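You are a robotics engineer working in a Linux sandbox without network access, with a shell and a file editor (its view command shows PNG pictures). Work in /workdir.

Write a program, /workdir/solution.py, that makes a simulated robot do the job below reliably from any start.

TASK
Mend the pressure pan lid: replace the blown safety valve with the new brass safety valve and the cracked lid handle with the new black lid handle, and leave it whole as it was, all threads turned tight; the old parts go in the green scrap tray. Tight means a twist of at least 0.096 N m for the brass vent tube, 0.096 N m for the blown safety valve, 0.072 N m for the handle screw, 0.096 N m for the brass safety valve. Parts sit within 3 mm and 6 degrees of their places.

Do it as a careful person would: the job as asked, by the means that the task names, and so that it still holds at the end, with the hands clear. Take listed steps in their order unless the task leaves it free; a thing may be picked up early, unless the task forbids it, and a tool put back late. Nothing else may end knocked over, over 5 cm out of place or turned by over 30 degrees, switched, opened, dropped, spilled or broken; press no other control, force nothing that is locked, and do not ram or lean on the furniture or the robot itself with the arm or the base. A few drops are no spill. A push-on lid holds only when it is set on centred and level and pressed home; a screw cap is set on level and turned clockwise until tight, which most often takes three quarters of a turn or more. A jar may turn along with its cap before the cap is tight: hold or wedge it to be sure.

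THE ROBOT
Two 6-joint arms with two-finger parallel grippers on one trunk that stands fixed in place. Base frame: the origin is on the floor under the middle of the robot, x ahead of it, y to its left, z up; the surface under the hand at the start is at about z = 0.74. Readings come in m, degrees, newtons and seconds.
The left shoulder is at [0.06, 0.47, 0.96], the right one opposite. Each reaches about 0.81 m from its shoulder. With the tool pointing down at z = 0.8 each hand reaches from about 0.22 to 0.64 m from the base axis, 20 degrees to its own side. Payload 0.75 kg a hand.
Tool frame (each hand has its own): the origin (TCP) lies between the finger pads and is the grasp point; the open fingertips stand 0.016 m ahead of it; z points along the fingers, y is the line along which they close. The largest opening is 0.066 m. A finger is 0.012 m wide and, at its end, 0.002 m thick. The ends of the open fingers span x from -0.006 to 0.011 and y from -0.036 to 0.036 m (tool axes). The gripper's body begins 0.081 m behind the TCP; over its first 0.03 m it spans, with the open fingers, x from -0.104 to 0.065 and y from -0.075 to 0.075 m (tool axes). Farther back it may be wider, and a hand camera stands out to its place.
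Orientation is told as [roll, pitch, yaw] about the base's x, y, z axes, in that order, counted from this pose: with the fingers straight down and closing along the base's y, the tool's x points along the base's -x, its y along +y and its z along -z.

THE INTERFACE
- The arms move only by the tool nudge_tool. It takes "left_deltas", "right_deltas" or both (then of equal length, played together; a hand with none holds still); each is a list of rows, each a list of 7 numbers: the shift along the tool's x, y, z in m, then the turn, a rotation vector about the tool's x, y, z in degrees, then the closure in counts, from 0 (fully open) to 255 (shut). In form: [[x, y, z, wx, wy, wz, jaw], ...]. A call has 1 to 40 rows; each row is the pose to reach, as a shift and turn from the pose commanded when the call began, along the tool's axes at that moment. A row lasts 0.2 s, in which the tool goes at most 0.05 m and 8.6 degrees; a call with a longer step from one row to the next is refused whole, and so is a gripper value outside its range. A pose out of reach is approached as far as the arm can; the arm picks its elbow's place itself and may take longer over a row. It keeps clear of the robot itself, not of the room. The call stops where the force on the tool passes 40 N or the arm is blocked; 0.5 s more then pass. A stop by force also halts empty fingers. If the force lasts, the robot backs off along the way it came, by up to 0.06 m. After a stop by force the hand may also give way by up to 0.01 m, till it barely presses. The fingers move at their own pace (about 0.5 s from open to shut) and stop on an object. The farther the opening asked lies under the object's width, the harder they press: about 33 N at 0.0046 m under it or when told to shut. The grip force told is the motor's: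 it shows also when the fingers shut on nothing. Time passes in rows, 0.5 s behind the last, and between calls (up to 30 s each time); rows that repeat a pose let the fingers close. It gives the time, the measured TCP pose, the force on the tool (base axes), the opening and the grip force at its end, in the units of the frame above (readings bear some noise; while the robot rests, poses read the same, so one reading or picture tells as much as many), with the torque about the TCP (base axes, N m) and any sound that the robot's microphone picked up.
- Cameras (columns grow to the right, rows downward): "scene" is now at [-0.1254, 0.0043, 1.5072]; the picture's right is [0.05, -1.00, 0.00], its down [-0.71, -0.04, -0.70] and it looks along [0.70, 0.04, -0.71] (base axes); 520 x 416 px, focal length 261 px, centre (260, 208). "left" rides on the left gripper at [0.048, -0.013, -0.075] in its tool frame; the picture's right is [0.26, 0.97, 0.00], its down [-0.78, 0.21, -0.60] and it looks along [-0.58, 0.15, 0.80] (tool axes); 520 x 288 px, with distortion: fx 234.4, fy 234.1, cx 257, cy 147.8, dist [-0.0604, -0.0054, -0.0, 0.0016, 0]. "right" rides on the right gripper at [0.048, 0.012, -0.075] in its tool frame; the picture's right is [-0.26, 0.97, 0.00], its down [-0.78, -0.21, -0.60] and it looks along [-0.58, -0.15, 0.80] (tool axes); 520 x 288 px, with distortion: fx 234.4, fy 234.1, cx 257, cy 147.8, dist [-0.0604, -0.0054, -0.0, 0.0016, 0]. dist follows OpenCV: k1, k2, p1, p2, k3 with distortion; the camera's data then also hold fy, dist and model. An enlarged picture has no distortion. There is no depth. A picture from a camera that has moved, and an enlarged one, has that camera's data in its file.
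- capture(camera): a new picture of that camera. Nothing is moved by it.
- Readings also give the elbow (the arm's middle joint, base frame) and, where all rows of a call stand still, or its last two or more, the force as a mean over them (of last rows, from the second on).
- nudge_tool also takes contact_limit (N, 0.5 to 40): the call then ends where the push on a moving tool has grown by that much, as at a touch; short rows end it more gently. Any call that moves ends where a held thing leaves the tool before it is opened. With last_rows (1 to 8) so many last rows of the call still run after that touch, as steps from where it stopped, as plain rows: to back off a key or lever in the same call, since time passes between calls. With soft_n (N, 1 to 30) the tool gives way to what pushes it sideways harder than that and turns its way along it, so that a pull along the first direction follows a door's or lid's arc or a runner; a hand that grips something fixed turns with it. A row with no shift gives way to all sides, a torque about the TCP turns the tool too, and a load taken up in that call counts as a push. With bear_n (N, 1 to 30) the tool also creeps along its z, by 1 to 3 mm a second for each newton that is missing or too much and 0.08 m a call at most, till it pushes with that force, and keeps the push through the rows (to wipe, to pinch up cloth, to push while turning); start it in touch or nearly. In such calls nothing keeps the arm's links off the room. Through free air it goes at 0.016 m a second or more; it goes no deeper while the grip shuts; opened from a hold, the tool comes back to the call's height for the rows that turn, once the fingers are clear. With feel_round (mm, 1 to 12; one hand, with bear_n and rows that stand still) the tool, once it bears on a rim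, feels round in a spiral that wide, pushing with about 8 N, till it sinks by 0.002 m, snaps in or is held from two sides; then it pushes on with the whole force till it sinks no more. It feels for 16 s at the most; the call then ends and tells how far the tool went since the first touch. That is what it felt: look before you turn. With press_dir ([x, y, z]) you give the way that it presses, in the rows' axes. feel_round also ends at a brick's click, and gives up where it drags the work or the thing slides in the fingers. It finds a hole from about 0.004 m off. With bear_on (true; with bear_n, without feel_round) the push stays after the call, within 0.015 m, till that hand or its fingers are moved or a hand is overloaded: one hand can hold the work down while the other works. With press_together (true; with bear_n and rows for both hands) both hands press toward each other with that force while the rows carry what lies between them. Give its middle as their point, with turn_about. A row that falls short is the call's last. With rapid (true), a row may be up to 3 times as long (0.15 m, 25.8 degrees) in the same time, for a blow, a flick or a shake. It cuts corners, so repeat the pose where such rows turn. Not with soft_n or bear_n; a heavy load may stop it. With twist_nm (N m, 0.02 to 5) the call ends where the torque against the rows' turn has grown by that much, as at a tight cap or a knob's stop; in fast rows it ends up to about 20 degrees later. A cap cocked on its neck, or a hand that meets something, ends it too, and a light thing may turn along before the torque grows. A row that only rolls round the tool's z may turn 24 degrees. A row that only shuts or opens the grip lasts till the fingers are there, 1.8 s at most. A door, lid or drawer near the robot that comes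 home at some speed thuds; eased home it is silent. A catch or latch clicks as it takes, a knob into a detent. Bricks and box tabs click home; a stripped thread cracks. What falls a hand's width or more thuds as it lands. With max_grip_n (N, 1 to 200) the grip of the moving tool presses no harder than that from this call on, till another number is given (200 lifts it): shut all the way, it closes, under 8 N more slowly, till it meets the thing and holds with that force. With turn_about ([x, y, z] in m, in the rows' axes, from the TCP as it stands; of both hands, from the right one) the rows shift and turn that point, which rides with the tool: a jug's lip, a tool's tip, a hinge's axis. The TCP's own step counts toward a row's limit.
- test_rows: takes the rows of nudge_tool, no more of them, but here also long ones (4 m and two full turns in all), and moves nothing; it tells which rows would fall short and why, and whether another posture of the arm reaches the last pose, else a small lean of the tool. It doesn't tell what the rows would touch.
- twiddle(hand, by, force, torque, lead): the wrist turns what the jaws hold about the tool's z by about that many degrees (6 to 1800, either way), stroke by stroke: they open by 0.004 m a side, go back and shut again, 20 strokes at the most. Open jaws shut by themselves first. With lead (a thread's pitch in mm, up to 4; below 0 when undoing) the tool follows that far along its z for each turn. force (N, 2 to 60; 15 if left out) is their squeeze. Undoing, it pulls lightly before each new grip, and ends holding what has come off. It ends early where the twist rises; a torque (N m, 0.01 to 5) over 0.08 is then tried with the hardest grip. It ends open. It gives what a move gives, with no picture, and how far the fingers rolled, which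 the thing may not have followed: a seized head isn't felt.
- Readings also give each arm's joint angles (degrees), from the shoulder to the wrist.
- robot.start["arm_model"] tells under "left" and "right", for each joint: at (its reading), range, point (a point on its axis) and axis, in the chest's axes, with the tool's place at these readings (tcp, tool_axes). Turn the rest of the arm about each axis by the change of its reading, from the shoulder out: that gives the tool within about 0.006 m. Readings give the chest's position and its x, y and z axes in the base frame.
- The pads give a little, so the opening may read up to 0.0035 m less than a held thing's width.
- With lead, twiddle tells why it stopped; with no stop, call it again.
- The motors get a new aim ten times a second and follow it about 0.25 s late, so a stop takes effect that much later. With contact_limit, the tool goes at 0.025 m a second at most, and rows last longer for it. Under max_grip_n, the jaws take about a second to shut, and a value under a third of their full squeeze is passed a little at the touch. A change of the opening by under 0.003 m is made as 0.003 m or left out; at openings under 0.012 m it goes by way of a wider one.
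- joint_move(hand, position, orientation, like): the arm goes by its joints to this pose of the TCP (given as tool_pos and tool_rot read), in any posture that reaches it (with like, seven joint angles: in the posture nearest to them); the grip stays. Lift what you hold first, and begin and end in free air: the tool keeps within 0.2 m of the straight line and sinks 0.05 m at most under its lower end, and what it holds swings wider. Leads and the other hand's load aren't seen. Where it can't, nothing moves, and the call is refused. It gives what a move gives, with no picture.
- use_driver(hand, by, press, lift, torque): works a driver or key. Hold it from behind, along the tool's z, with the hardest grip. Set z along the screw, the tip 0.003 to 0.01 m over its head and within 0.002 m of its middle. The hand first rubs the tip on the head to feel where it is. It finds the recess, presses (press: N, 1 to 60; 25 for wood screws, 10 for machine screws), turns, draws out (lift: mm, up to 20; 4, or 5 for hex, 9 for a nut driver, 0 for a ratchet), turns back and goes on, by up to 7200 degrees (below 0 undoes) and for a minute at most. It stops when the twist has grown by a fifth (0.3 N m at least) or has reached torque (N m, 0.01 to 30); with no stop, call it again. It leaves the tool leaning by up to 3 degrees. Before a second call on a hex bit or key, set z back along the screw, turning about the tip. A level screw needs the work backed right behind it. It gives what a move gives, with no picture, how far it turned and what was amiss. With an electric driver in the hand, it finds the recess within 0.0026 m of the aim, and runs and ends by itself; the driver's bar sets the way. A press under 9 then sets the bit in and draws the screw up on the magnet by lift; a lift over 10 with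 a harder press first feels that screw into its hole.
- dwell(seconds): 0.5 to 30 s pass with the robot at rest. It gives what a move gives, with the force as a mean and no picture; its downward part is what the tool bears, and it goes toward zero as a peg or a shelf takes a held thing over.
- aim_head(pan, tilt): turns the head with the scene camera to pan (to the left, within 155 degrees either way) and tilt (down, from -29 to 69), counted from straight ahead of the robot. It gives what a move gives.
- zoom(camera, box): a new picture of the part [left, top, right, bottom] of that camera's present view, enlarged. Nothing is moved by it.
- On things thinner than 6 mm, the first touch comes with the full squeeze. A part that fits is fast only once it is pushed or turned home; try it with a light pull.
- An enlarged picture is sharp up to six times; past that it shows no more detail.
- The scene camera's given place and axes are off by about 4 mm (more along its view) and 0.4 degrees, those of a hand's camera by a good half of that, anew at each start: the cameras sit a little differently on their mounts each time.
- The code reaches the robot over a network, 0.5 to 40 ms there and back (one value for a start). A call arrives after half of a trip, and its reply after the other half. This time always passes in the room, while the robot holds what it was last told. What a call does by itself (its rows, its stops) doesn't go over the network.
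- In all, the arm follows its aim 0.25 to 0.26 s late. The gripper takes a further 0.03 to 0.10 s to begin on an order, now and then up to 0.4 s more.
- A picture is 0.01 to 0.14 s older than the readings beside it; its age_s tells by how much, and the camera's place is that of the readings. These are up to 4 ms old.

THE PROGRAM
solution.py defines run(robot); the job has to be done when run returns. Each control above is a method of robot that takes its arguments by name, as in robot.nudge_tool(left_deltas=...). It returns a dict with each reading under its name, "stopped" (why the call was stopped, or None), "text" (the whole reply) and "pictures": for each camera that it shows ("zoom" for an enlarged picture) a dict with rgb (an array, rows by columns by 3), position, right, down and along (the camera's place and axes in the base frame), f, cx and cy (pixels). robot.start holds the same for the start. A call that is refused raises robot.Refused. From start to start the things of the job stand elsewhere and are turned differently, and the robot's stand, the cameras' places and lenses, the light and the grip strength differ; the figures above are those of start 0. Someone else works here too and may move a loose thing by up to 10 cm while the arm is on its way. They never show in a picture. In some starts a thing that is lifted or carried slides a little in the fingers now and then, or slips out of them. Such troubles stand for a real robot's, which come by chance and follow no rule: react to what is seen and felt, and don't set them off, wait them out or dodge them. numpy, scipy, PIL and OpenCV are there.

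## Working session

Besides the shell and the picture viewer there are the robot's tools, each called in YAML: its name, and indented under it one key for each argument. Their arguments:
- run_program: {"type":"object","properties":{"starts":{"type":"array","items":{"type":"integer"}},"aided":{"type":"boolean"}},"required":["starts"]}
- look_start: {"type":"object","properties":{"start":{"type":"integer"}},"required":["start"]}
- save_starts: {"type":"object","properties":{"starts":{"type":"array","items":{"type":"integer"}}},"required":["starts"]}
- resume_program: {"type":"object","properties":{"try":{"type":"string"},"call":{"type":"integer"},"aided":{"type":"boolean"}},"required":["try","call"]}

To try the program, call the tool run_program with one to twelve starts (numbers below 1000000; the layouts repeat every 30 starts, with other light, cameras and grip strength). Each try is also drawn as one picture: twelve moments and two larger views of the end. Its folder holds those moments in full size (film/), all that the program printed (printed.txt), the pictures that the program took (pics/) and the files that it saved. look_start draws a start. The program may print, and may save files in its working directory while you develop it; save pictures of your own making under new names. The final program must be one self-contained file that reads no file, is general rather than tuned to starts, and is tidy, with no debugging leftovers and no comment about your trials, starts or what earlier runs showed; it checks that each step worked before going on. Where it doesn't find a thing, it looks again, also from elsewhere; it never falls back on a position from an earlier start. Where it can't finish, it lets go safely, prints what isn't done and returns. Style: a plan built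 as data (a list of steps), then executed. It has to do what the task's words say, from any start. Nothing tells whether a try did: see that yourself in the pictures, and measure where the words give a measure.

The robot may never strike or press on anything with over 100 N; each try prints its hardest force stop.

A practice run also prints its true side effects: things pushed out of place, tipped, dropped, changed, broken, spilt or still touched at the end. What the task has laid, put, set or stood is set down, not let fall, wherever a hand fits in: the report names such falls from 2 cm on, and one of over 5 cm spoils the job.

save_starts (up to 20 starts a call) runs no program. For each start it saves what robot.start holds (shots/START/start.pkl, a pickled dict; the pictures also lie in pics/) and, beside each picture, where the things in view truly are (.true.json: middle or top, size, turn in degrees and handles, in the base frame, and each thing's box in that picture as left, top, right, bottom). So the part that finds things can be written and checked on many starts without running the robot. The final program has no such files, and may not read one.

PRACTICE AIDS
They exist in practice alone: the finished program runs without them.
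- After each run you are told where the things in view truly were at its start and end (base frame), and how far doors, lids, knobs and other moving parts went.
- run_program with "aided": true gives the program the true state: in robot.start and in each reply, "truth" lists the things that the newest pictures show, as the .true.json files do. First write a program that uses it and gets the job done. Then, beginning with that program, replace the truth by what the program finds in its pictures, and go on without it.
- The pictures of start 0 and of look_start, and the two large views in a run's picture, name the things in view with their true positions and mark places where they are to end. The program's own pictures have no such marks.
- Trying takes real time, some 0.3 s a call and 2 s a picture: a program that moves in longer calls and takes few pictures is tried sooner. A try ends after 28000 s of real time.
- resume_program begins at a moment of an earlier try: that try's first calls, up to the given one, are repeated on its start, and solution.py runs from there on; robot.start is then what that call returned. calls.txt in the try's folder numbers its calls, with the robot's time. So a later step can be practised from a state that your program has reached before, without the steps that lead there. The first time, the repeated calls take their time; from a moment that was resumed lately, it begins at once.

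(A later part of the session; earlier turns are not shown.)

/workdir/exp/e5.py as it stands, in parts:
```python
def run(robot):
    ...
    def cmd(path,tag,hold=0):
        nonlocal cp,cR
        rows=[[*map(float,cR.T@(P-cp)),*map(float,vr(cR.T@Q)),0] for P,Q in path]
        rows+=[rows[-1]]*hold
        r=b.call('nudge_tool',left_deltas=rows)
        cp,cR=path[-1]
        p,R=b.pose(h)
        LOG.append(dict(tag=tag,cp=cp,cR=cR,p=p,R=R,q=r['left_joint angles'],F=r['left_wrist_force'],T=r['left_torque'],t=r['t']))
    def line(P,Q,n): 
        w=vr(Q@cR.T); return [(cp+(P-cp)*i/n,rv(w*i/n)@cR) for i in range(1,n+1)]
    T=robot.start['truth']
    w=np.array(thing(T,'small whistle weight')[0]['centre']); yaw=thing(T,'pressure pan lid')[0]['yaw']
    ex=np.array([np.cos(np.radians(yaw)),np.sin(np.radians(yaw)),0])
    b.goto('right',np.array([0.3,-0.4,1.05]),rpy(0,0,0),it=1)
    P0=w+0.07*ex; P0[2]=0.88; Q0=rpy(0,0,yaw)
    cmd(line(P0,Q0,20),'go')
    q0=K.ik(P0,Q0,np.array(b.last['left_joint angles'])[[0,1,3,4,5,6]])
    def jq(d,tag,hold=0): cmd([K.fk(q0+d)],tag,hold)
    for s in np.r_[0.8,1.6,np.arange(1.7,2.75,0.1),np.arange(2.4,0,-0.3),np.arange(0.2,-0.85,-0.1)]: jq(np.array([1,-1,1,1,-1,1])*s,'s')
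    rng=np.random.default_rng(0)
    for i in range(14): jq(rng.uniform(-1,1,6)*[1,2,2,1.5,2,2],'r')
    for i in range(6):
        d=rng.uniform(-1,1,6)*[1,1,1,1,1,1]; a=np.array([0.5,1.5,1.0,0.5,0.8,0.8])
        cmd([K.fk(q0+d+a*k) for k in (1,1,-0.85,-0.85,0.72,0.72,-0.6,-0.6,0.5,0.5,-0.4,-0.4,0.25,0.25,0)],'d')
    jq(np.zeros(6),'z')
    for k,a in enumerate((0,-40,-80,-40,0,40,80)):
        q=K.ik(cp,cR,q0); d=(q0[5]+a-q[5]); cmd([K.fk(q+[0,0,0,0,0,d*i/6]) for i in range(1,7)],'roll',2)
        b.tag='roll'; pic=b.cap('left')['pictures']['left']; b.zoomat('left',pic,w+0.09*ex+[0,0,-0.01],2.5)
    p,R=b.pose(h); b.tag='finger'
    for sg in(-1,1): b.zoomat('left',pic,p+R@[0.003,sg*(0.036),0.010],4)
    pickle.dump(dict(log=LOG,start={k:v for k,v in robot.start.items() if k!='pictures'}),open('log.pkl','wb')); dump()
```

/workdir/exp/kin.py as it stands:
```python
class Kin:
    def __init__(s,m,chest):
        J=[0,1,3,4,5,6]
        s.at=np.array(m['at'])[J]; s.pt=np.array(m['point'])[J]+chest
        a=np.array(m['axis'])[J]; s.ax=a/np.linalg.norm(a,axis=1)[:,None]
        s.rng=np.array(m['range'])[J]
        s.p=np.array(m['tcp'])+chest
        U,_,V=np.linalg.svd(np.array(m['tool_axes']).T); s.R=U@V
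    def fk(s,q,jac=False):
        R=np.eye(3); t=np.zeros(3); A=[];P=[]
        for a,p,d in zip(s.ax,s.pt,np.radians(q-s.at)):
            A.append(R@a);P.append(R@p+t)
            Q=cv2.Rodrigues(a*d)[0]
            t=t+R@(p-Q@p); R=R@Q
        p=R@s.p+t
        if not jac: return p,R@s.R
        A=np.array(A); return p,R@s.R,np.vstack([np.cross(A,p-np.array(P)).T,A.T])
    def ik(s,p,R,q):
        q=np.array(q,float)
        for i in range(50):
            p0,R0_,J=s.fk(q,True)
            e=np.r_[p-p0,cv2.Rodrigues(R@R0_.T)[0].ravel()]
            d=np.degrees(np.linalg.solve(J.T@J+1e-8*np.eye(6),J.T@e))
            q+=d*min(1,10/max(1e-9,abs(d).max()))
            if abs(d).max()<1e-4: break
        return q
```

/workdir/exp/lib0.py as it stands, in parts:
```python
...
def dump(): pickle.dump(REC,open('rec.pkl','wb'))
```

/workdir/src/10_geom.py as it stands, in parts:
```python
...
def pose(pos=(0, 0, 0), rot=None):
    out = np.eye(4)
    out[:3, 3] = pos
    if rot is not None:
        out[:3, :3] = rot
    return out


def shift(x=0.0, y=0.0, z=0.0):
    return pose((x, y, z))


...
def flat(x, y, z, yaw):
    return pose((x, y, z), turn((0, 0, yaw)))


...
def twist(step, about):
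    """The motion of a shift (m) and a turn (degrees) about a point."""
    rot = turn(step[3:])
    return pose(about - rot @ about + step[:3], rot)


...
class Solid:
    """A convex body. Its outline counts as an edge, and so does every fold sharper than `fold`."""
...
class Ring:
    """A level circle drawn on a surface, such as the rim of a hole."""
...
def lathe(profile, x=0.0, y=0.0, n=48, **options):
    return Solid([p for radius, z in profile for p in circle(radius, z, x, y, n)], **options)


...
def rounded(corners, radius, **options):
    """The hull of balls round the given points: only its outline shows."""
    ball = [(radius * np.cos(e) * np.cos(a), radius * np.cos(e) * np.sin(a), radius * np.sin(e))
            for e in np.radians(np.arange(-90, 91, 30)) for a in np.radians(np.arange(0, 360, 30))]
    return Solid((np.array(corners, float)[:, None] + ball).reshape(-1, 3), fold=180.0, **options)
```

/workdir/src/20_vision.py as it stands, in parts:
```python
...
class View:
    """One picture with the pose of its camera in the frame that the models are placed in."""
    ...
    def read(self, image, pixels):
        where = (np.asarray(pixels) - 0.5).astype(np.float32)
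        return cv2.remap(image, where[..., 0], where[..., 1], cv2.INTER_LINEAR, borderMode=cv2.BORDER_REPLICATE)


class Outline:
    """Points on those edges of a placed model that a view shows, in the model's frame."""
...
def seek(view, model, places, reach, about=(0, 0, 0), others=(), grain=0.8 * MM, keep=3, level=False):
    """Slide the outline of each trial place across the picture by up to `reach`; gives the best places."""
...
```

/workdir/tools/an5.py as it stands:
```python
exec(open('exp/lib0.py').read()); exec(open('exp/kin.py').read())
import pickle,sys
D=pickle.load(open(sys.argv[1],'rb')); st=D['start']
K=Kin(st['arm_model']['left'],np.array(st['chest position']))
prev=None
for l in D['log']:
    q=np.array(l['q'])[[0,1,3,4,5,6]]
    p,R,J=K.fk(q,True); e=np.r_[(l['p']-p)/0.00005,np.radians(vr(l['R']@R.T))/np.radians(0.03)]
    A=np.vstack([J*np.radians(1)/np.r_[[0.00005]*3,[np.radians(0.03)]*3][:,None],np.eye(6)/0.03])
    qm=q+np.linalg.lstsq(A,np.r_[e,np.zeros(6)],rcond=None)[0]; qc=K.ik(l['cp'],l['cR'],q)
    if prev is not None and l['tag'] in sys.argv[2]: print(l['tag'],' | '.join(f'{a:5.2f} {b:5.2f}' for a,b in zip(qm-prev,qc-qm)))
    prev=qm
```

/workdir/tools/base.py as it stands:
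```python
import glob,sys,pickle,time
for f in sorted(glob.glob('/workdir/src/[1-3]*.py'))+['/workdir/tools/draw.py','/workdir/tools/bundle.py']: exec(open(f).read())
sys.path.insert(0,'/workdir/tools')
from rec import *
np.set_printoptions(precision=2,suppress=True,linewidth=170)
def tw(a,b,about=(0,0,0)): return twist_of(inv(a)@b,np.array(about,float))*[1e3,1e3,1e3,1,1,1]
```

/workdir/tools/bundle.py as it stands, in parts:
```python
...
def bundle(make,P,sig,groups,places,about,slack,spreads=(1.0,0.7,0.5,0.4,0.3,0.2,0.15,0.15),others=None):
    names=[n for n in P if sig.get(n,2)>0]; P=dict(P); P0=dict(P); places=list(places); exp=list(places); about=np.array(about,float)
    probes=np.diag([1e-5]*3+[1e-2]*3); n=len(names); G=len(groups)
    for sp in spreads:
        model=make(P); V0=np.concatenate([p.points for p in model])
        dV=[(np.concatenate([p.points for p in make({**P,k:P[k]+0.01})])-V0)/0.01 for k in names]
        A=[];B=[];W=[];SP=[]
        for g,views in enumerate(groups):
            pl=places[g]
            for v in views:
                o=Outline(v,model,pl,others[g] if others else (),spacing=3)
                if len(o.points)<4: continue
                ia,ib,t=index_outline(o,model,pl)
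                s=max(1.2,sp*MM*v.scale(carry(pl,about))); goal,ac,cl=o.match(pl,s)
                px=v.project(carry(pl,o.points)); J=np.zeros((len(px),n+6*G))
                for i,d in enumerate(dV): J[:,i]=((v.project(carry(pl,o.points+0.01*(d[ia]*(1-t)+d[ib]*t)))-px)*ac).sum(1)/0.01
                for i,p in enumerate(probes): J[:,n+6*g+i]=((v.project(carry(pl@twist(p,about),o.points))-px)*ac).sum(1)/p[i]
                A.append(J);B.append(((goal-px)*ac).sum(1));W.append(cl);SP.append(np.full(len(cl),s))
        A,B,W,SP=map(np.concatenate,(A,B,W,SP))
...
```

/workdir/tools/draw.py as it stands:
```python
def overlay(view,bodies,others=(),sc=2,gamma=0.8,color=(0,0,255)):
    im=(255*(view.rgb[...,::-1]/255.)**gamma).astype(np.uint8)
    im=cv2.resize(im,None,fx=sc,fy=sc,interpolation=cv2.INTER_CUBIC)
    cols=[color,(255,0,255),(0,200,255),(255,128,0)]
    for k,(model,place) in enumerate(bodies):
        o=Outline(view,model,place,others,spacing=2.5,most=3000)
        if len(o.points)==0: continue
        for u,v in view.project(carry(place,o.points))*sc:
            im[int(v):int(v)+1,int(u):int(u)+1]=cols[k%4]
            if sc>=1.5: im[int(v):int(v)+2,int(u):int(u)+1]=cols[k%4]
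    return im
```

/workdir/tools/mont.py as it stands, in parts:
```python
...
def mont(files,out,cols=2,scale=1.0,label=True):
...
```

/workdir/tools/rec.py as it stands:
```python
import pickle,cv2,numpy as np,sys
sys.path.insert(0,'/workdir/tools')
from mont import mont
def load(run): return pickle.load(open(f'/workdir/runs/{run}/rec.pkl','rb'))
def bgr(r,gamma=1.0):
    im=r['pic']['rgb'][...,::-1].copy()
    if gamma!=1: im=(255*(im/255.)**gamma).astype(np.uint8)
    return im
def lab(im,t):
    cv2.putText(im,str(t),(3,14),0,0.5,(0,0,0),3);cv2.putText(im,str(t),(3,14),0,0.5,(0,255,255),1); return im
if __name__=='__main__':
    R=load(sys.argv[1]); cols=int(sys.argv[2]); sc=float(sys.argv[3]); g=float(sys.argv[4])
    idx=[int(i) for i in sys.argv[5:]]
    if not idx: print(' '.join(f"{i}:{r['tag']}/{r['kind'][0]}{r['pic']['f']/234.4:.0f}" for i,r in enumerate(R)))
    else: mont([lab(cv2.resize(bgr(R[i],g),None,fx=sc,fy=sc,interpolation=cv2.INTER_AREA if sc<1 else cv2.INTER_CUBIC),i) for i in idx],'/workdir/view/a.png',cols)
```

```bash
cd /workdir; python3 tools/an5.py runs/008_start5/log.pkl "srd"; echo;  python3 tools/an5.py runs/008_start0/log.pkl "r"
```

```text
s  1.06 -0.00 |  0.06 -0.57 | -0.06  0.50 |  0.52  0.39 | -0.58 -0.58 |  0.73 -0.05
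s  0.68  0.12 | -0.00 -1.36 |  0.76  0.54 |  0.72  0.46 | -1.16 -0.22 |  0.90 -0.14
s  0.00  0.22 | -0.02 -1.44 |  0.01  0.63 |  0.08  0.48 | -0.02 -0.30 | -0.02 -0.03
s  0.26  0.05 | -0.06 -1.48 |  0.06  0.66 |  0.00  0.58 |  0.02 -0.42 |  0.08 -0.01
s  0.03  0.13 |  0.02 -1.60 |  0.09  0.67 |  0.31  0.37 | -0.12 -0.40 |  0.05  0.04
s  0.22  0.00 | -0.07 -1.63 |  0.15  0.61 |  0.01  0.46 | -0.13 -0.38 |  0.21 -0.07
s  0.10  0.01 | -0.07 -1.66 |  0.02  0.70 |  0.03  0.53 |  0.02 -0.49 |  0.09 -0.06
s  0.13 -0.03 | -0.47 -1.30 |  0.56  0.23 |  0.09  0.54 | -0.51 -0.09 |  0.20 -0.16
s -0.01  0.08 | -0.09 -1.31 |  0.14  0.20 |  0.11  0.53 | -0.18 -0.00 | -0.03 -0.03
s  0.21 -0.03 | -0.05 -1.36 |  0.02  0.27 | -0.03  0.66 |  0.00 -0.11 |  0.21 -0.14
s  0.07  0.01 | -0.01 -1.45 | -0.01  0.39 | -0.01  0.78 |  0.00 -0.21 |  0.09 -0.13
s  0.02  0.09 | -0.05 -1.50 |  0.02  0.46 |  0.65  0.22 | -0.03 -0.28 | -0.07  0.05
s  0.03  0.16 | -0.01 -1.59 | -0.00  0.57 |  0.01  0.31 |  0.01 -0.39 |  0.11  0.03
s  0.03 -0.18 | -0.11 -1.17 |  0.09  0.18 | -0.11  0.12 |  0.13 -0.22 | -0.06 -0.21
s -0.28 -0.20 |  0.00 -0.88 | -0.05 -0.08 | -0.02 -0.16 |  0.18 -0.09 | -0.23 -0.27
s -0.22 -0.28 | -0.02 -0.56 | -0.04 -0.33 | -0.54  0.08 | -0.01  0.22 | -0.25 -0.32
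s -0.26 -0.32 | -0.00 -0.26 | -0.52 -0.11 | -0.38  0.16 |  0.52 -0.00 | -0.10 -0.52
s -0.39 -0.22 | -0.04  0.08 |  0.01 -0.42 | -0.32  0.18 |  0.01  0.29 | -0.88  0.06
s -0.32 -0.20 |  0.27  0.11 | -0.47 -0.25 | -0.17  0.05 |  0.56  0.02 | -0.28  0.04
s -0.23 -0.27 |  0.13  0.29 | -0.16 -0.39 | -0.47  0.23 |  0.08  0.24 | -0.23 -0.04
s -0.27 -0.30 |  0.29  0.30 | -0.33 -0.36 | -0.14  0.07 |  0.30  0.24 | -0.21 -0.13
s -0.11 -0.30 |  0.20  0.20 | -0.26 -0.20 | -0.17  0.14 |  0.34  0.00 | -0.07 -0.16
s -0.08 -0.32 |  0.16  0.14 | -0.15 -0.15 |  0.01  0.03 | -0.02  0.12 | -0.09 -0.17
s -0.10 -0.32 |  0.19  0.04 | -0.17 -0.08 | -0.14  0.06 |  0.24 -0.02 | -0.13 -0.14
s -0.12 -0.30 |  0.11  0.03 | -0.17 -0.01 | -0.01 -0.03 |  0.09 -0.01 | -0.11 -0.13
s -0.26 -0.14 | -0.01  0.14 | -0.02 -0.08 |  0.02 -0.14 |  0.00  0.08 | -0.18 -0.05
s -0.01 -0.24 |  0.10  0.14 |  0.00 -0.19 | -0.11 -0.14 |  0.16  0.02 | -0.03 -0.12
s -0.02 -0.31 |  0.05  0.19 | -0.03 -0.26 | -0.58  0.34 |  0.03  0.09 | -0.01 -0.21
s -0.08 -0.33 |  0.08  0.21 | -0.02 -0.34 | -0.03  0.27 | -0.00  0.19 |  0.01 -0.32
s -0.05 -0.38 |  0.31 -0.00 | -0.33 -0.12 | -0.10  0.27 |  0.31 -0.02 | -0.01 -0.42
s -0.19 -0.29 |  0.05  0.05 | -0.13 -0.09 |  0.02  0.15 |  0.07  0.01 | -0.15 -0.37
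s -0.18 -0.21 |  0.02  0.13 | -0.01 -0.18 | -0.01  0.06 |  0.01  0.10 | -0.24 -0.23
r  0.80  0.07 | -0.09 -1.50 | -1.08 -0.13 | -0.57 -0.02 |  0.86 -0.30 |  2.14  0.08
r  0.02 -0.02 | -0.07  0.41 |  1.61  0.27 |  2.36  0.38 | -0.16 -0.13 | -3.14 -0.41
r  0.36  0.12 | -1.16 -1.22 |  0.74  0.28 | -1.99  0.09 |  0.04  0.02 |  1.73  0.01
r -0.84 -0.15 |  0.42 -0.08 | -2.62  0.09 | -0.20  0.14 | -0.07 -0.68 |  0.45 -0.02
r  0.28  0.20 |  0.10 -0.33 |  3.46  0.51 |  2.27  0.44 | -0.49 -0.13 |  0.10 -0.11
r  0.21  0.14 | -0.01 -0.30 | -2.41 -0.53 | -0.56  0.21 | -0.55 -0.23 | -1.10 -0.37
r -0.02 -0.25 |  1.18  0.52 |  2.36  0.30 | -1.10  0.22 | -0.03 -0.01 | -0.09 -0.23
r  0.04 -0.08 | -0.37 -1.31 | -1.76 -0.11 |  1.53  0.29 | -0.61 -0.78 |  1.02 -0.04
r -0.77 -0.33 |  0.22  0.44 |  1.06  0.41 | -1.95  0.29 |  1.75  0.07 | -2.00 -0.30
r  0.12  0.06 | -0.86 -1.43 | -0.71 -0.23 |  1.39  0.56 | -1.92 -0.60 | -0.22 -0.11
r  0.03  0.16 | -0.02 -1.22 | -1.60 -0.07 | -0.09  0.00 | -0.00 -0.32 |  2.19  0.18
r -0.01 -0.24 |  1.48  0.28 |  0.55  0.48 | -1.56  0.14 |  0.67  0.33 |  1.42 -0.22
r  0.01  0.23 |  0.22  0.11 |  0.56  0.46 |  0.68  0.42 |  0.23  0.07 | -0.06  0.11
r  1.24  0.01 | -0.27 -1.60 |  0.97  0.52 |  0.20  0.44 | -0.20 -0.10 | -0.21 -0.52
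d -0.86 -0.20 | -0.09 -0.87 | -0.28  0.19 |  1.08  0.22 | -1.01  0.03 | -1.20 -0.01
d  1.01 -0.19 |  0.26 -0.66 | -1.37  0.16 | -0.01  0.09 |  1.99 -0.24 |  0.57 -0.12
d -1.73 -0.01 |  0.03 -0.69 |  1.82  0.09 | -0.20  0.21 | -0.71 -0.53 | -1.53 -0.04
d  1.22  0.07 |  0.22 -1.00 | -1.53  0.37 | -0.58  0.22 | -0.39 -0.22 |  1.56 -0.20
d -1.44 -0.01 | -0.89 -0.50 |  0.93  0.14 | -1.05  0.25 |  0.71 -0.37 | -2.02 -0.01
d  1.58 -0.16 | -0.39 -0.54 |  0.51  0.26 |  0.11  0.21 |  0.31 -0.44 |  0.27 -0.18

r  0.98  0.02 | -0.00 -1.58 | -0.47 -0.26 | -0.60 -0.38 |  0.24  0.03 |  1.88  0.24
r  0.01 -0.05 |  0.08  0.18 |  0.96  0.79 |  2.29  0.08 |  0.23 -0.18 | -3.26 -0.14
r  0.25  0.21 | -0.91 -1.69 |  0.99  0.54 | -1.80 -0.40 |  0.00  0.00 |  1.51  0.50
r -0.95  0.04 |  0.07 -0.21 | -2.57  0.31 | -0.40 -0.16 | -0.19 -0.58 |  0.74  0.18
r  0.72 -0.05 | -0.09 -0.28 |  3.08  1.11 |  2.11  0.30 | -0.18 -0.33 |  0.41 -0.22
r  0.08  0.01 |  0.08 -0.34 | -3.10  0.76 | -0.52  0.04 | -0.07 -0.91 | -1.36 -0.22
r -0.06 -0.33 |  1.79 -0.13 |  2.61  1.34 | -0.89 -0.16 | -0.32 -0.40 | -0.05 -0.12
r -0.10 -0.02 | -0.67 -1.67 | -1.09  0.26 |  1.09  0.35 | -0.90 -0.88 |  0.99  0.10
r -1.22  0.18 | -0.04  0.35 |  1.57  0.27 | -1.52 -0.09 |  1.66  0.06 | -2.26  0.10
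r  0.41  0.27 | -0.65 -1.72 | -1.31  0.24 |  1.62 -0.04 | -1.76 -0.77 | -0.10  0.17
r  0.08  0.33 |  0.02 -1.55 | -1.80  0.59 | -0.23 -0.46 |  0.06 -0.55 |  2.18  0.48
r -0.13  0.04 |  1.33  0.09 |  0.73  0.97 | -1.57 -0.32 |  0.82 -0.05 |  0.85  0.65
r  0.21  0.32 |  0.36 -0.22 |  0.20  1.31 |  0.47  0.17 |  0.50 -0.58 |  0.72  0.20
r  1.10  0.23 | -0.41 -1.80 |  1.38  0.96 |  0.35  0.04 | -0.52 -0.43 | -0.77  0.13
```

```bash
cd /workdir; cat > tools/an6.py <<'EOF'
exec(open('tools/base.py').read())
def rpy(r,p,y): return Rotation.from_euler('xyz',[r,p,y],degrees=True).as_matrix()@DOWNWARD
def tool(r,h): return pose(r['read'][h+'_tool_pos'],rpy(*r['read'][h+'_tool_rot']))
P=dict(gx0=77,gx1=121,gx2=123,gy=13,gz0=50,gz1=52,uy=17,uz=72,sr=4.5,sz1=55,sr2=3.6,sz2=56,s1=86,s2=110,sr3=2.76,
  mx0=74,mx1=124,my=15,mz0=36,mz1=50,bx0=74,bx1=122,by=10,bz0=19,br=9.5,br0=10.5,bz=36,bzz=28,vx=46,
  r0=98,z0=0,z1=15,r1=97,z1b=17,r2=88,z2=20,r3=74,z3=27,nx0=36,nx1=71,ny0=9.2,ny1=12,nz0=53,nz1=54,wr=15,wz0=46,wz1=66,wr2=8,wz2=71,wz3=80,
  ax0=128,ay0=11,az0=38,az1=51,ax1=160,ay1=8,ax2=240,ay2=11.5,bz1=38,bz2=51,ax3=251,ay3=5,ax4=248,ay4=9,fx0=234,fx1=244,fy=7)
def make(P):
    p=type('P',(),P)
    sc=[(p.sr,p.gz1),(p.sr,p.sz1),(p.sr2,p.sz2)]
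    def sec(*S): return [(x,s*y,z) for x,y,zs in S for s in(-1,1) for z in zs]
    A=(p.az0,p.az1);B=(p.bz1,p.bz2)
    return [box(p.gx0,p.gx1,p.gy,p.gz0,p.gz1),box(p.gx1,p.gx2,p.uy,p.gz0,p.uz),lathe(sc,p.s1),lathe(sc,p.s2),Ring(p.s1,0,p.sz2,p.sr3),Ring(p.s2,0,p.sz2,p.sr3),
      box(p.mx0,p.mx1,p.my,p.mz0,p.mz1),box(p.bx0,p.bx1,p.by,p.bz0,p.mz0),lathe([(p.br0,p.bzz),(p.br,p.bz)],p.vx),lathe([(p.br0,p.bzz),(p.br,p.bz)],0),
      lathe([(p.r0,p.z0),(p.r0,p.z1)],n=96),lathe([(p.r2,p.z2),(p.r3,p.z3)],n=96),
      lathe([(p.wr,p.wz0),(p.wr,p.wz1),(p.wr2,p.wz2)]),lathe([(p.wr2,p.wz2),(p.wr2,p.wz3)]),
      rounded(sec((p.ax0,p.ay0,A),(p.ax1,p.ay1,A)),4),rounded(sec((p.ax1,p.ay1,A),(p.ax2,p.ay2,B),(p.ax4,p.ay4,B),(p.ax3,p.ay3,B)),4),
      rounded(sec((p.fx0,p.fy,(3,36)),(p.fx1,p.fy,(3,36))),3),
      rounded(sec((p.nx0,p.ny0,(p.nz0,p.nz1)),(p.nx1,p.ny1,(p.nz0,p.nz1))),3)]
def fingers(F,o):
    p=type('P',(),F)
    return [Solid([(x,s*(o*500+y),z) for x,y,z in ((p.x0,0,16),(p.x1,0,16),(p.x0,p.t,16),(p.x1,p.t,16),(p.x2,0,-14),(p.x3,0,-14),(p.x4,p.t2,-14),(p.x5,p.t3,-14))],fold=180) for s in(-1,1)]
F=dict(x0=-1.7,x1=8.5,t=1.6,x2=-7.7,x3=13,x4=-5,x5=12,t2=17,t3=17)
def mask(r,h): return [(fingers({**F,'x2':-12},r['read'][h+'_opening'])+[Solid([(x,s*(r['read'][h+'_opening']*500+y),z) for x in(-25,20) for y in(0,25) for z in(-10,-70)]) for s in(-1,1)],tool(r,h),0.004)]
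if __name__=='__main__':
  about=np.array([0.098,0,0.052]); groups=[];places=[];oth=[];info=[]
  M=make(P)
  for run,L,GI in (('007_start0',flat(0.437,0.140,0.74,-87),([12,13,14,15],[16,17,18,19],[20,21,22,23,24],[25,26,27,28,29],[30,31,32,33],[34,35,36,37,38])),
     ('008_start0',flat(0.437,0.140,0.74,-87),[[i,i+1] for i in range(0,14,2)]),('008_start5',flat(0.420,0.224,0.74,-87),[[i,i+1] for i in range(0,14,2)])):
    R=load(run)
    for g in GI:
      V=[View(R[i]['pic']) for i in g]; o=mask(R[g[0]],'left')
      c=seek(V[1],M,[L],0.015,about,o)
      f=max((fit(V,M,p,[0.01]*3+[1.5]*3,about,o) for s,p in c),key=lambda f:f.score)
      groups.append(V);places.append(f.place);oth.append(o);info.append((run,L,R[g[0]]))
  sig=dict(gz0=0.1,uz=0.3,s1=0.1,s2=0.1,vx=0.1,z0=0.1,sz2=0.3,wz3=0.3,gz1=0.1,mz1=0.2,r1=0,z1b=0)
  for k in P:
    if k[0] in 'af' or k in('bz1','bz2'): sig[k]=4
  P,places=bundle(make,P,sig,groups,places,about,[0.01]*3+[3]*3,spreads=(3,2,1.5,1,0.7,0.5,0.4,0.3,0.2,0.15),others=oth)
  for p,(run,L,r) in zip(places,info): 
    T=tool(r,'left'); print(run,r['read']['left_joint angles'],tw(L,p,about),'tool err',tw(T,L@inv(p)@T))
  pickle.dump((P,places,[(i[0],i[1],tool(i[2],'left')) for i in info]),open('view/b.pkl','wb'))
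  M=make(P); ims=[overlay(groups[k][i],[(M,places[k])],oth[k],sc=1.4) for k,i in((2,4),(3,1),(5,4),(18,1))]
  mont(ims,'view/a.png',2)
EOF
python3 tools/an6.py
```

```text
gx0=77.24(0.06), gx1=120.63(0.09), gx2=122.55(0.10), gy=12.92(0.02), gz0=50.43(0.06), gz1=51.61(0.06), uy=16.47(0.03), uz=72.18(0.09), sr=3.64(0.02), sz1=55.68(0.09), sr2=3.60(2.00), sz2=55.98(0.09), s1=85.95(0.06), s2=110.02(0.08), sr3=2.72(0.02), mx0=74.07(0.07), mx1=123.88(0.12), my=14.97(0.02), mz0=36.46(0.07), mz1=49.71(0.07), bx0=73.37(0.30), bx1=122.85(0.24), by=7.58(0.13), bz0=17.52(0.18), br=9.48(0.07), br0=10.42(0.27), bz=36.20(0.13), bzz=27.99(1.99), vx=46.03(0.06), r0=98.86(0.09), z0=-0.00(0.10), z1=16.83(0.14), r2=87.99(0.08), z2=20.30(0.13), r3=74.61(0.07), z3=28.58(0.12), nx0=35.93(0.05), nx1=71.11(0.06), ny0=9.24(0.04), ny1=11.94(0.03), nz0=53.20(0.09), nz1=54.44(0.09), wr=14.41(0.05), wz0=46.67(0.21), wz1=67.00(0.19), wr2=7.91(0.05), wz2=71.37(0.20), wz3=80.07(0.17), ax0=127.55(0.25), ay0=10.70(0.07), az0=36.24(0.10), az1=45.74(0.15), ax1=160.63(0.65), ay1=8.07(0.06), ax2=242.15(0.67), ay2=11.44(0.11), bz1=36.03(0.20), bz2=46.69(0.48), ax3=250.85(0.68), ay3=5.74(0.64), ax4=247.40(0.80), ay4=9.25(0.60), fx0=235.90(0.31), fx1=245.18(0.36), fy=7.55(0.16)
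007_start0 [45.2, 46.8, 0.0, 38.6, -2.0, 97.2, -42.2] [-7.16 -3.67 -1.67 -0.95  1.74 -1.5 ] tool err [-2.    0.09 -0.88 -0.88 -1.74 -1.54]
007_start0 [47.9, 25.8, 0.0, 83.9, -1.5, 58.3, 6.5] [-3.89 -2.19 -3.54 -0.55  1.55 -1.55] tool err [-1.25 -1.41 -1.56  0.37 -1.49 -1.66]
007_start0 [60.7, 31.8, 0.0, 81.6, -23.7, 58.8, 74.8] [-3.31  2.51 -1.48  0.43  2.04 -1.11] tool err [ 1.33 -1.49 -2.26  1.46  0.44 -1.8 ]
007_start0 [70.1, 29.7, 0.0, 92.9, -45.1, 54.6, 99.2] [-3.07  4.99  0.92  0.9   2.29 -0.57] tool err [ 2.88 -1.06 -2.63  1.48  0.9  -1.84]
007_start0 [32.8, 43.9, 0.0, 49.8, 17.2, 84.6, -85.9] [-6.99 -4.69 -2.64 -0.7   1.12 -2.02] tool err [-2.13  1.65 -1.46 -1.71 -0.6  -1.59]
007_start0 [41.2, 63.2, 0.0, 15.4, 10.0, 109.7, 16.4] [-4.02 -3.22 -0.51 -0.8   0.87 -1.6 ] tool err [-1.44 -1.13 -0.47  0.62 -1.31 -1.36]
008_start0 [46.5, 46.1, 0.0, 53.4, -0.1, 81.3, -40.8] [-5.32 -2.19 -1.78 -0.95  1.57 -1.62] tool err [-2.95  0.07 -1.13 -0.94 -1.58 -1.62]
008_start0 [46.4, 46.1, 0.0, 53.3, 0.1, 81.3, -80.4] [-6.46 -1.36 -1.85 -0.8   1.89 -1.66] tool err [-3.13  1.94 -1.1  -1.82 -0.96 -1.65]
008_start0 [46.4, 46.1, 0.0, 52.9, 0.2, 81.3, -120.5] [-7.1   0.01 -1.63 -0.8   1.67 -1.62] tool err [-2.62  4.19 -1.   -1.79  0.49 -1.61]
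008_start0 [46.4, 46.1, 0.0, 52.9, -0.1, 81.3, -80.6] [-6.68 -1.38 -1.8  -0.81  1.88 -1.62] tool err [-3.21  2.04 -1.1  -1.82 -0.92 -1.62]
008_start0 [46.4, 46.1, 0.0, 53.4, -0.1, 80.8, -40.7] [-5.4  -2.27 -1.98 -0.97  1.61 -1.62] tool err [-2.94  0.16 -1.34 -0.96 -1.61 -1.63]
008_start0 [46.4, 46.1, 0.0, 53.5, 0.0, 81.0, -0.6] [-3.86 -2.21 -1.34 -0.79  1.35 -1.57] tool err [-1.62 -0.93 -0.76  0.28 -1.54 -1.56]
008_start0 [46.4, 46.1, 0.0, 53.5, 0.0, 81.0, 39.0] [-2.91 -1.02 -1.43 -0.42  1.17 -1.59] tool err [ 0.13 -1.21 -0.9   1.08 -0.62 -1.58]
008_start5 [41.4, 30.8, 0.0, 81.4, -0.6, 68.9, -46.0] [-0.46  0.64 -3.91  1.97  1.47 -3.81] tool err [ 1.61  0.33 -3.22  2.03 -1.52 -3.76]
008_start5 [41.2, 30.8, 0.0, 81.1, -0.3, 68.8, -85.8] [-0.43  1.21 -3.93  2.25  1.54 -3.79] tool err [ 1.6  -0.94 -3.23  0.75 -2.67 -3.76]
008_start5 [41.2, 30.8, 0.0, 81.1, -0.3, 68.9, -125.7] [ 0.07  1.67 -3.87  2.24  1.   -3.81] tool err [ 0.03 -1.48 -3.45 -0.62 -2.43 -3.78]
008_start5 [41.2, 30.8, 0.0, 81.1, -0.4, 68.7, -86.0] [-0.3   1.46 -4.17  2.26  1.53 -3.79] tool err [ 1.56 -1.21 -3.45  0.76 -2.67 -3.75]
008_start5 [41.2, 30.8, 0.0, 81.1, -0.4, 68.7, -45.8] [-0.49  0.96 -3.95  1.98  1.5  -3.8 ] tool err [ 1.76  0.19 -3.24  2.01 -1.51 -3.78]
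008_start5 [41.2, 30.7, 0.0, 81.1, -0.4, 68.8, -6.0] [-0.72  0.2  -4.    1.98  1.58 -3.77] tool err [ 0.74  1.83 -3.19  2.57  0.07 -3.74]
008_start5 [41.1, 30.7, 0.0, 81.0, -0.3, 69.0, 33.7] [ 0.06 -0.26 -3.73  1.92  1.2  -3.8 ] tool err [-0.86  2.12 -3.11  1.55  1.7  -3.77]
```

View /workdir/view/a.png

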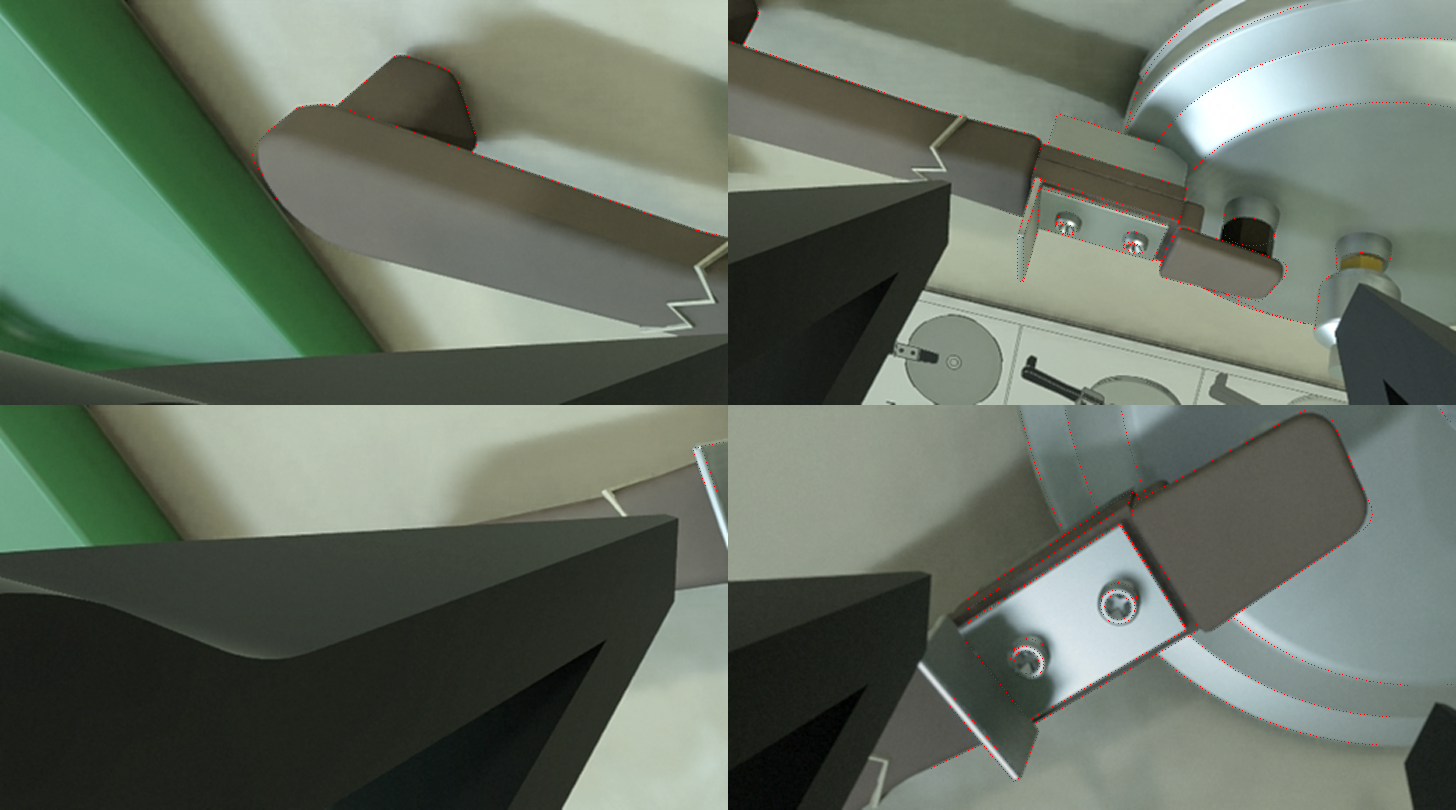

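```bash
cd /workdir; cat > tools/an7.py <<'EOF'
__name__='x'
exec(open('tools/an6.py').read())
from scipy.optimize import least_squares
P,places,info=pickle.load(open('view/b.pkl','rb')); about=np.array([0.098,0,0.052]); Z=np.zeros(3)
groups=[];pl=[]
for run in('008_start0','008_start5'):
    D=[(p,i[2]) for p,i in zip(places,info) if i[0]==run]
    def res(x):
        X=twist(x[:6]*[1e-3,1e-3,1e-3,1,1,1],Z); Lp=D[0][0]@twist(x[6:]*[1e-3,1e-3,1e-3,1,1,1],about)
        return np.r_[np.concatenate([tw(p,T@X@inv(T)@Lp,about)/[0.15,0.15,0.15,0.05,0.05,0.05] for p,T in D]),x[:6]/[2.5,2.5,2.5,0.25,0.25,0.25]]
    s=least_squares(res,np.zeros(12)); print(run,'X',s.x[:6],'rms',np.sqrt(np.mean(s.fun**2)))
    R=load(run); o=R[14]['read']['left_opening']; T=tool(R[14],'left')
    V=[View(R[i]['pic'],inv(T)) for i in(14,15)]
    X=twist(s.x[:6]*[1e-3,1e-3,1e-3,1,1,1],Z); ab=np.array([0.003,0,0.016])
    c=seek(V[0],fingers(F,o),[X],0.005,ab)
    f=fit(V,fingers(F,o),X,[0.003]*3+[0.25]*3,ab,start=0.003); print(f.score,tw(np.eye(4),f.place),'vs roll',tw(X,f.place,ab))
    groups.append(V);pl.append(f.place)
R=load('007_start0'); T=tool(R[0],'right'); X=np.eye(4)
FF=dict(F)
for g,o in(((1,2),0.0661),((4,5),0.0451),((7,8),0.0269),((10,11),0.014)):
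    V=[View(R[i]['pic'],inv(tool(R[i],'right'))) for i in g]
    X=fit(V,fingers(FF,o),shift(0.0023,0.0027,0.003),[0.003]*3+[0.25]*3,ab,start=0.002).place
    if o==0.0661:
        FF,pp=bundle(lambda F:fingers(F,o),F,dict(x0=0.05,x1=0.3,t=0.3,x2=0.05,x3=0.05,x4=5,x5=5,t2=5,t3=5),[V]+groups,[X]+pl,ab,[0.003]*3+[0.25]*3,spreads=(2,2,1,1,0.5,0.5,0.3,0.2))
        FF,pp=bundle(lambda F:fingers(F,o),FF,dict(x0=0.05,x1=0.3,t=0.3,x2=3,x3=3,x4=5,x5=5,t2=5,t3=5),[V]+groups,pp,ab,[0.003]*3+[0.25]*3,spreads=(2,2,1,1,0.5,0.5,0.3,0.2))
        print([tw(np.eye(4),p) for p in pp]); X=pp[0]; ims=[overlay(v,[(fingers(FF,o),pp[1])],sc=1) for v in groups[0]]
    print(o,tw(np.eye(4),X,ab))
ims+=[overlay(v,[(fingers(FF,o),X)],sc=1) for v in V]
mont(ims,'view/a.png',2)
EOF
python3 tools/an7.py
```

```text
008_start0 X [ 0.6  -1.6  -0.32  0.34 -0.04  0.01] rms 1.2680064283372714
0.42607019368657156 [ 1.55 -2.61  0.02  0.03 -0.21  0.18] vs roll [ 0.9  -0.92  0.35 -0.31 -0.17  0.17]
008_start5 X [ 0.51  0.04  0.05 -0.03  0.26  0.06] rms 1.3132849923034131
0.36502676281758867 [ 1.94 -0.09  2.44 -0.42  0.11  0.35] vs roll [ 1.38 -0.01  2.41 -0.39 -0.15  0.28]
x0=-1.71(0.05), x1=8.26(0.08), t=1.55(0.19), x2=-7.69(0.05), x3=13.00(0.05), x4=-4.11(0.29), x5=14.75(0.10), t2=18.91(0.29), t3=12.13(0.18)
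x0=-1.71(0.05), x1=8.35(0.10), t=1.53(0.19), x2=-7.08(0.16), x3=13.00(3.00), x4=-4.82(0.29), x5=15.47(0.25), t2=20.07(0.67), t3=9.82(0.82)
[array([ 2.54,  3.19,  3.49,  0.96, -0.12,  0.05]), array([ 1.22, -2.88,  0.11, -0.54, -0.47, -0.47]), array([ 1.52, -0.3 ,  2.64, -0.92,  0.03, -0.23])]
0.0661 [ 2.51  2.93  3.5   0.96 -0.12  0.05]
0.0451 [ 2.59  2.85  2.72  0.04 -0.39 -0.52]
0.0269 [ 3.52  3.19  0.05 -0.   -0.36 -0.36]
0.014 [ 4.51  3.68 -2.    0.08 -0.66  0.12]
```

View /workdir/view/a.png

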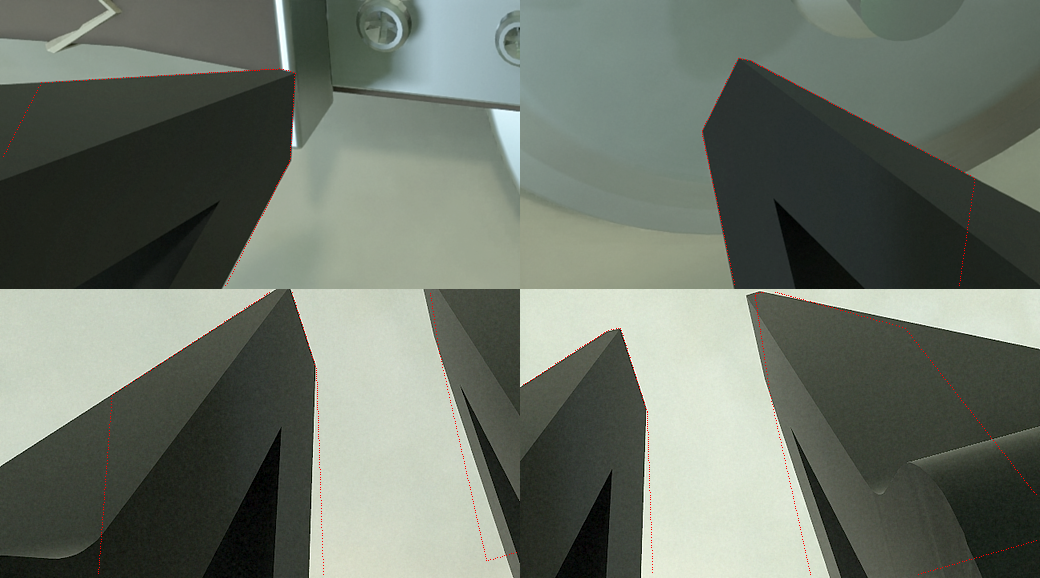

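```bash
cd /workdir; python3 - <<'EOF'
s=open('tools/bundle.py').read()
s=s.replace("""        model=make(P); V0=np.concatenate([p.points for p in model])
        dV=[(np.concatenate([p.points for p in make({**P,k:P[k]+0.01})])-V0)/0.01 for k in names]
""","""        cache={}
        def get(arg):
            if arg not in cache:
                mk=make if arg is None else (lambda P:make(P,arg))
                model=mk(P); V0=np.concatenate([p.points for p in model])
                cache[arg]=model,[(np.concatenate([p.points for p in mk({**P,k:P[k]+0.01})])-V0)/0.01 for k in names]
            return cache[arg]
""").replace("""                o=Outline(v,model,pl""","""                model,dV=get(getattr(v,'arg',None))
                o=Outline(v,model,pl""")
open('tools/bundle.py','w').write(s)
EOF
cat > tools/an8.py <<'EOF'
__name__='x'
exec(open('tools/an6.py').read())
def fingers(F,o):
    p=type('P',(),F)
    return [Solid([(x,s*(o*500+y),z) for x,y,z in ((p.x0,p.y0,16),(p.x1,p.y0,16),(p.x0,p.y0+p.t,16),(p.x1,p.y0+p.t,16),(p.x2,p.y2,-14),(p.x3,p.y2,-14),(p.x4,p.t2,-14),(p.x5,p.t3,-14))],fold=180) for s in(-1,1)]
F=dict(x0=-2.8,x1=7.3,t=1.55,x2=-8.7,x3=12,x4=-5,x5=13.7,t2=19,t3=15,y0=0,y2=1.0)
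ab=np.array([0.003,0,0.016]); groups=[]
for run,h,I in(('007_start0','right',(1,2,4,5,7,8,10,11)),('008_start0','left',(14,15)),('008_start5','left',(14,15))):
    R=load(run); V=[View(R[i]['pic'],inv(tool(R[i],h))) for i in I]
    for v,i in zip(V,I): v.arg=R[i]['read'][h+'_opening']
    groups.append(V)
pl=[shift(0.0033,0.0027,0.003),shift(0.0026,-0.0026,0),shift(0.003,0,0.0024)]
F,pl=bundle(fingers,F,dict(x0=0.05,x1=0.3,t=0.3,x2=3,x3=0,x4=0,x5=5,t2=0,t3=5,y0=0.5),groups,pl,ab,[0.003]*3+[0.2]*3,spreads=(2,2,1,1,0.5,0.5,0.3,0.2,0.2))
print([tw(np.eye(4),p) for p in pl])
mont([overlay(v,[(fingers(F,v.arg),pl[k])],sc=1) for k,v in((1,groups[1][0]),(1,groups[1][1]),(0,groups[0][6]),(0,groups[0][7]))],'view/a.png',2)
EOF
sed -i 's/F=dict(x0=-2.8,x1=7.3/F=dict(x0=-1.7,x1=8.3/; s/x2=-8.7,x3=12,x4=-5,x5=13.7/x2=-7.7,x3=13,x4=-4,x5=14.7/; s/shift(0.0033,0.0027,0.003),shift(0.0026,-0.0026,0),shift(0.003,0,0.0024)/shift(0.0023,0.0027,0.003),shift(0.0015,-0.0026,0),shift(0.0019,0,0.0024)/' tools/an8.py; python3 tools/an8.py
```

```text
x0=-1.70(0.05), x1=8.34(0.08), t=1.62(0.13), x2=-12.23(0.19), x5=14.24(0.10), t3=14.76(0.11), y0=-0.07(0.02), y2=2.81(0.05)
[array([ 2.49,  2.72,  3.01, -0.1 ,  0.06, -0.39]), array([ 1.28, -2.5 , -0.13,  0.2 , -0.19, -0.23]), array([1.65, 0.11, 2.15, 0.01, 0.15, 0.07])]
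```

View /workdir/view/a.png

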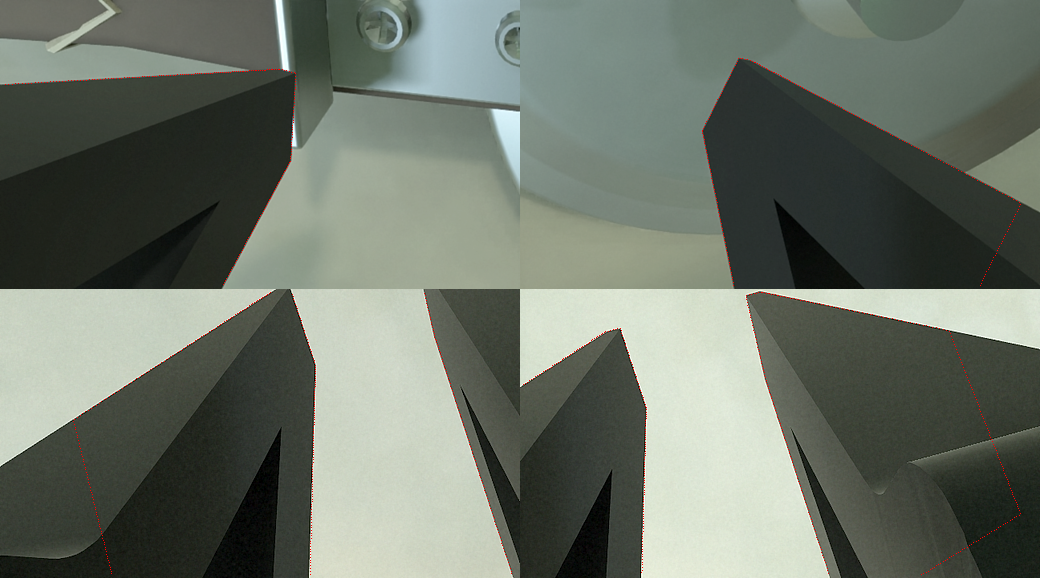

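```bash
cd /workdir; python3 - <<'EOF'
s=open('exp/e5.py').read()
a=s.index("    for s in np.r_[0.8"); b=s.index("    pickle.dump(dict(log")
s=s[:a]+'''    for i in range(4): jq(np.zeros(6),'w')
    for i in range(6):
        cmd(line(P0+[0,0,0.04],Q0,2),'u'); cmd(line(P0+[0.0002*max(0,i-2),0,0],Q0,4),'r')
    for i in range(12): cmd(line(P0+[0.0006,0,-0.001*(i+1)],Q0,1),'d')
    q0=K.ik(cp,cR,q0)
    for s in np.r_[np.arange(0.1,1.05,0.1),np.arange(0.9,-0.05,-0.1)]: jq(np.array([0,0,0,1,1,0])*s,'s')
'''+s[b:]
open('exp/e6.py','w').write(s)
EOF
cat exp/lib0.py exp/kin.py exp/e6.py > solution.py; sed -i "s/zip(qm-prev,qc-qm)))/zip(qm-prev,qc-qm)),np.round((l['p']-l['cp'])*1e3,1))/" tools/an5.py
```

```text
(no output)
```

run_program:
  starts: [5]
  aided: true

```text
start 5: the program ran to its end; ended at 47 s after 50 calls; force stops 0; side effects: none; picture: runs/009_start5/film.png
truly, at the start (base frame, m): pressure pan lid middle [0.421, 0.212, 0.76], turned -87.0 degrees; black lid handle middle [0.46, 0.572, 0.773], turned -2.0 degrees; steel hand guard middle [0.425, 0.124, 0.801], turned -87.0 degrees; brass vent tube middle [0.42, 0.224, 0.787], turned -87.0 degrees; small whistle weight middle [0.42, 0.224, 0.802], turned -87.0 degrees; brass safety valve middle [0.311, 0.43, 0.753], turned -100.0 degrees; handle screw middle [0.424, 0.138, 0.785], turned -87.0 degrees; handle screw middle [0.425, 0.114, 0.785], turned -87.0 degrees; blown safety valve middle [0.422, 0.178, 0.779], turned -87.0 degrees; cracked lid handle middle [0.427, 0.08, 0.769], turned -87.0 degrees; scrap tray top [0.437, -0.151, 0.744], turned -87.0 degrees; green scrap tray middle [0.437, -0.151, 0.755], turned -87.0 degrees; cross screwdriver middle [0.456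, 0.445, 0.759], turned -2.0 degrees; repair tray middle [0.458, 0.507, 0.76], turned -92.0 degrees
truly, at the end (base frame, m): pressure pan lid middle [0.421, 0.212, 0.76], turned -87.0 degrees; black lid handle middle [0.46, 0.572, 0.773], turned -2.0 degrees; steel hand guard middle [0.425, 0.124, 0.801], turned -87.0 degrees; small whistle weight middle [0.42, 0.224, 0.802], turned -87.0 degrees; brass safety valve middle [0.311, 0.43, 0.753], turned -100.0 degrees; handle screw middle [0.424, 0.138, 0.785], turned -87.0 degrees; handle screw middle [0.425, 0.114, 0.785], turned -87.0 degrees; cracked lid handle middle [0.427, 0.08, 0.769], turned -87.0 degrees; scrap tray top [0.437, -0.151, 0.744], turned -87.0 degrees; cross screwdriver middle [0.456, 0.445, 0.759], turned -2.0 degrees; green scrap tray middle [0.437, -0.151, 0.755], turned -87.0 degrees; pan lid leaflet middle [0.782, 0.138, 0.873], turned -95.0 degrees; repair tray middle [0.458, 0.507, 0.76], turned -92.0 degrees
```

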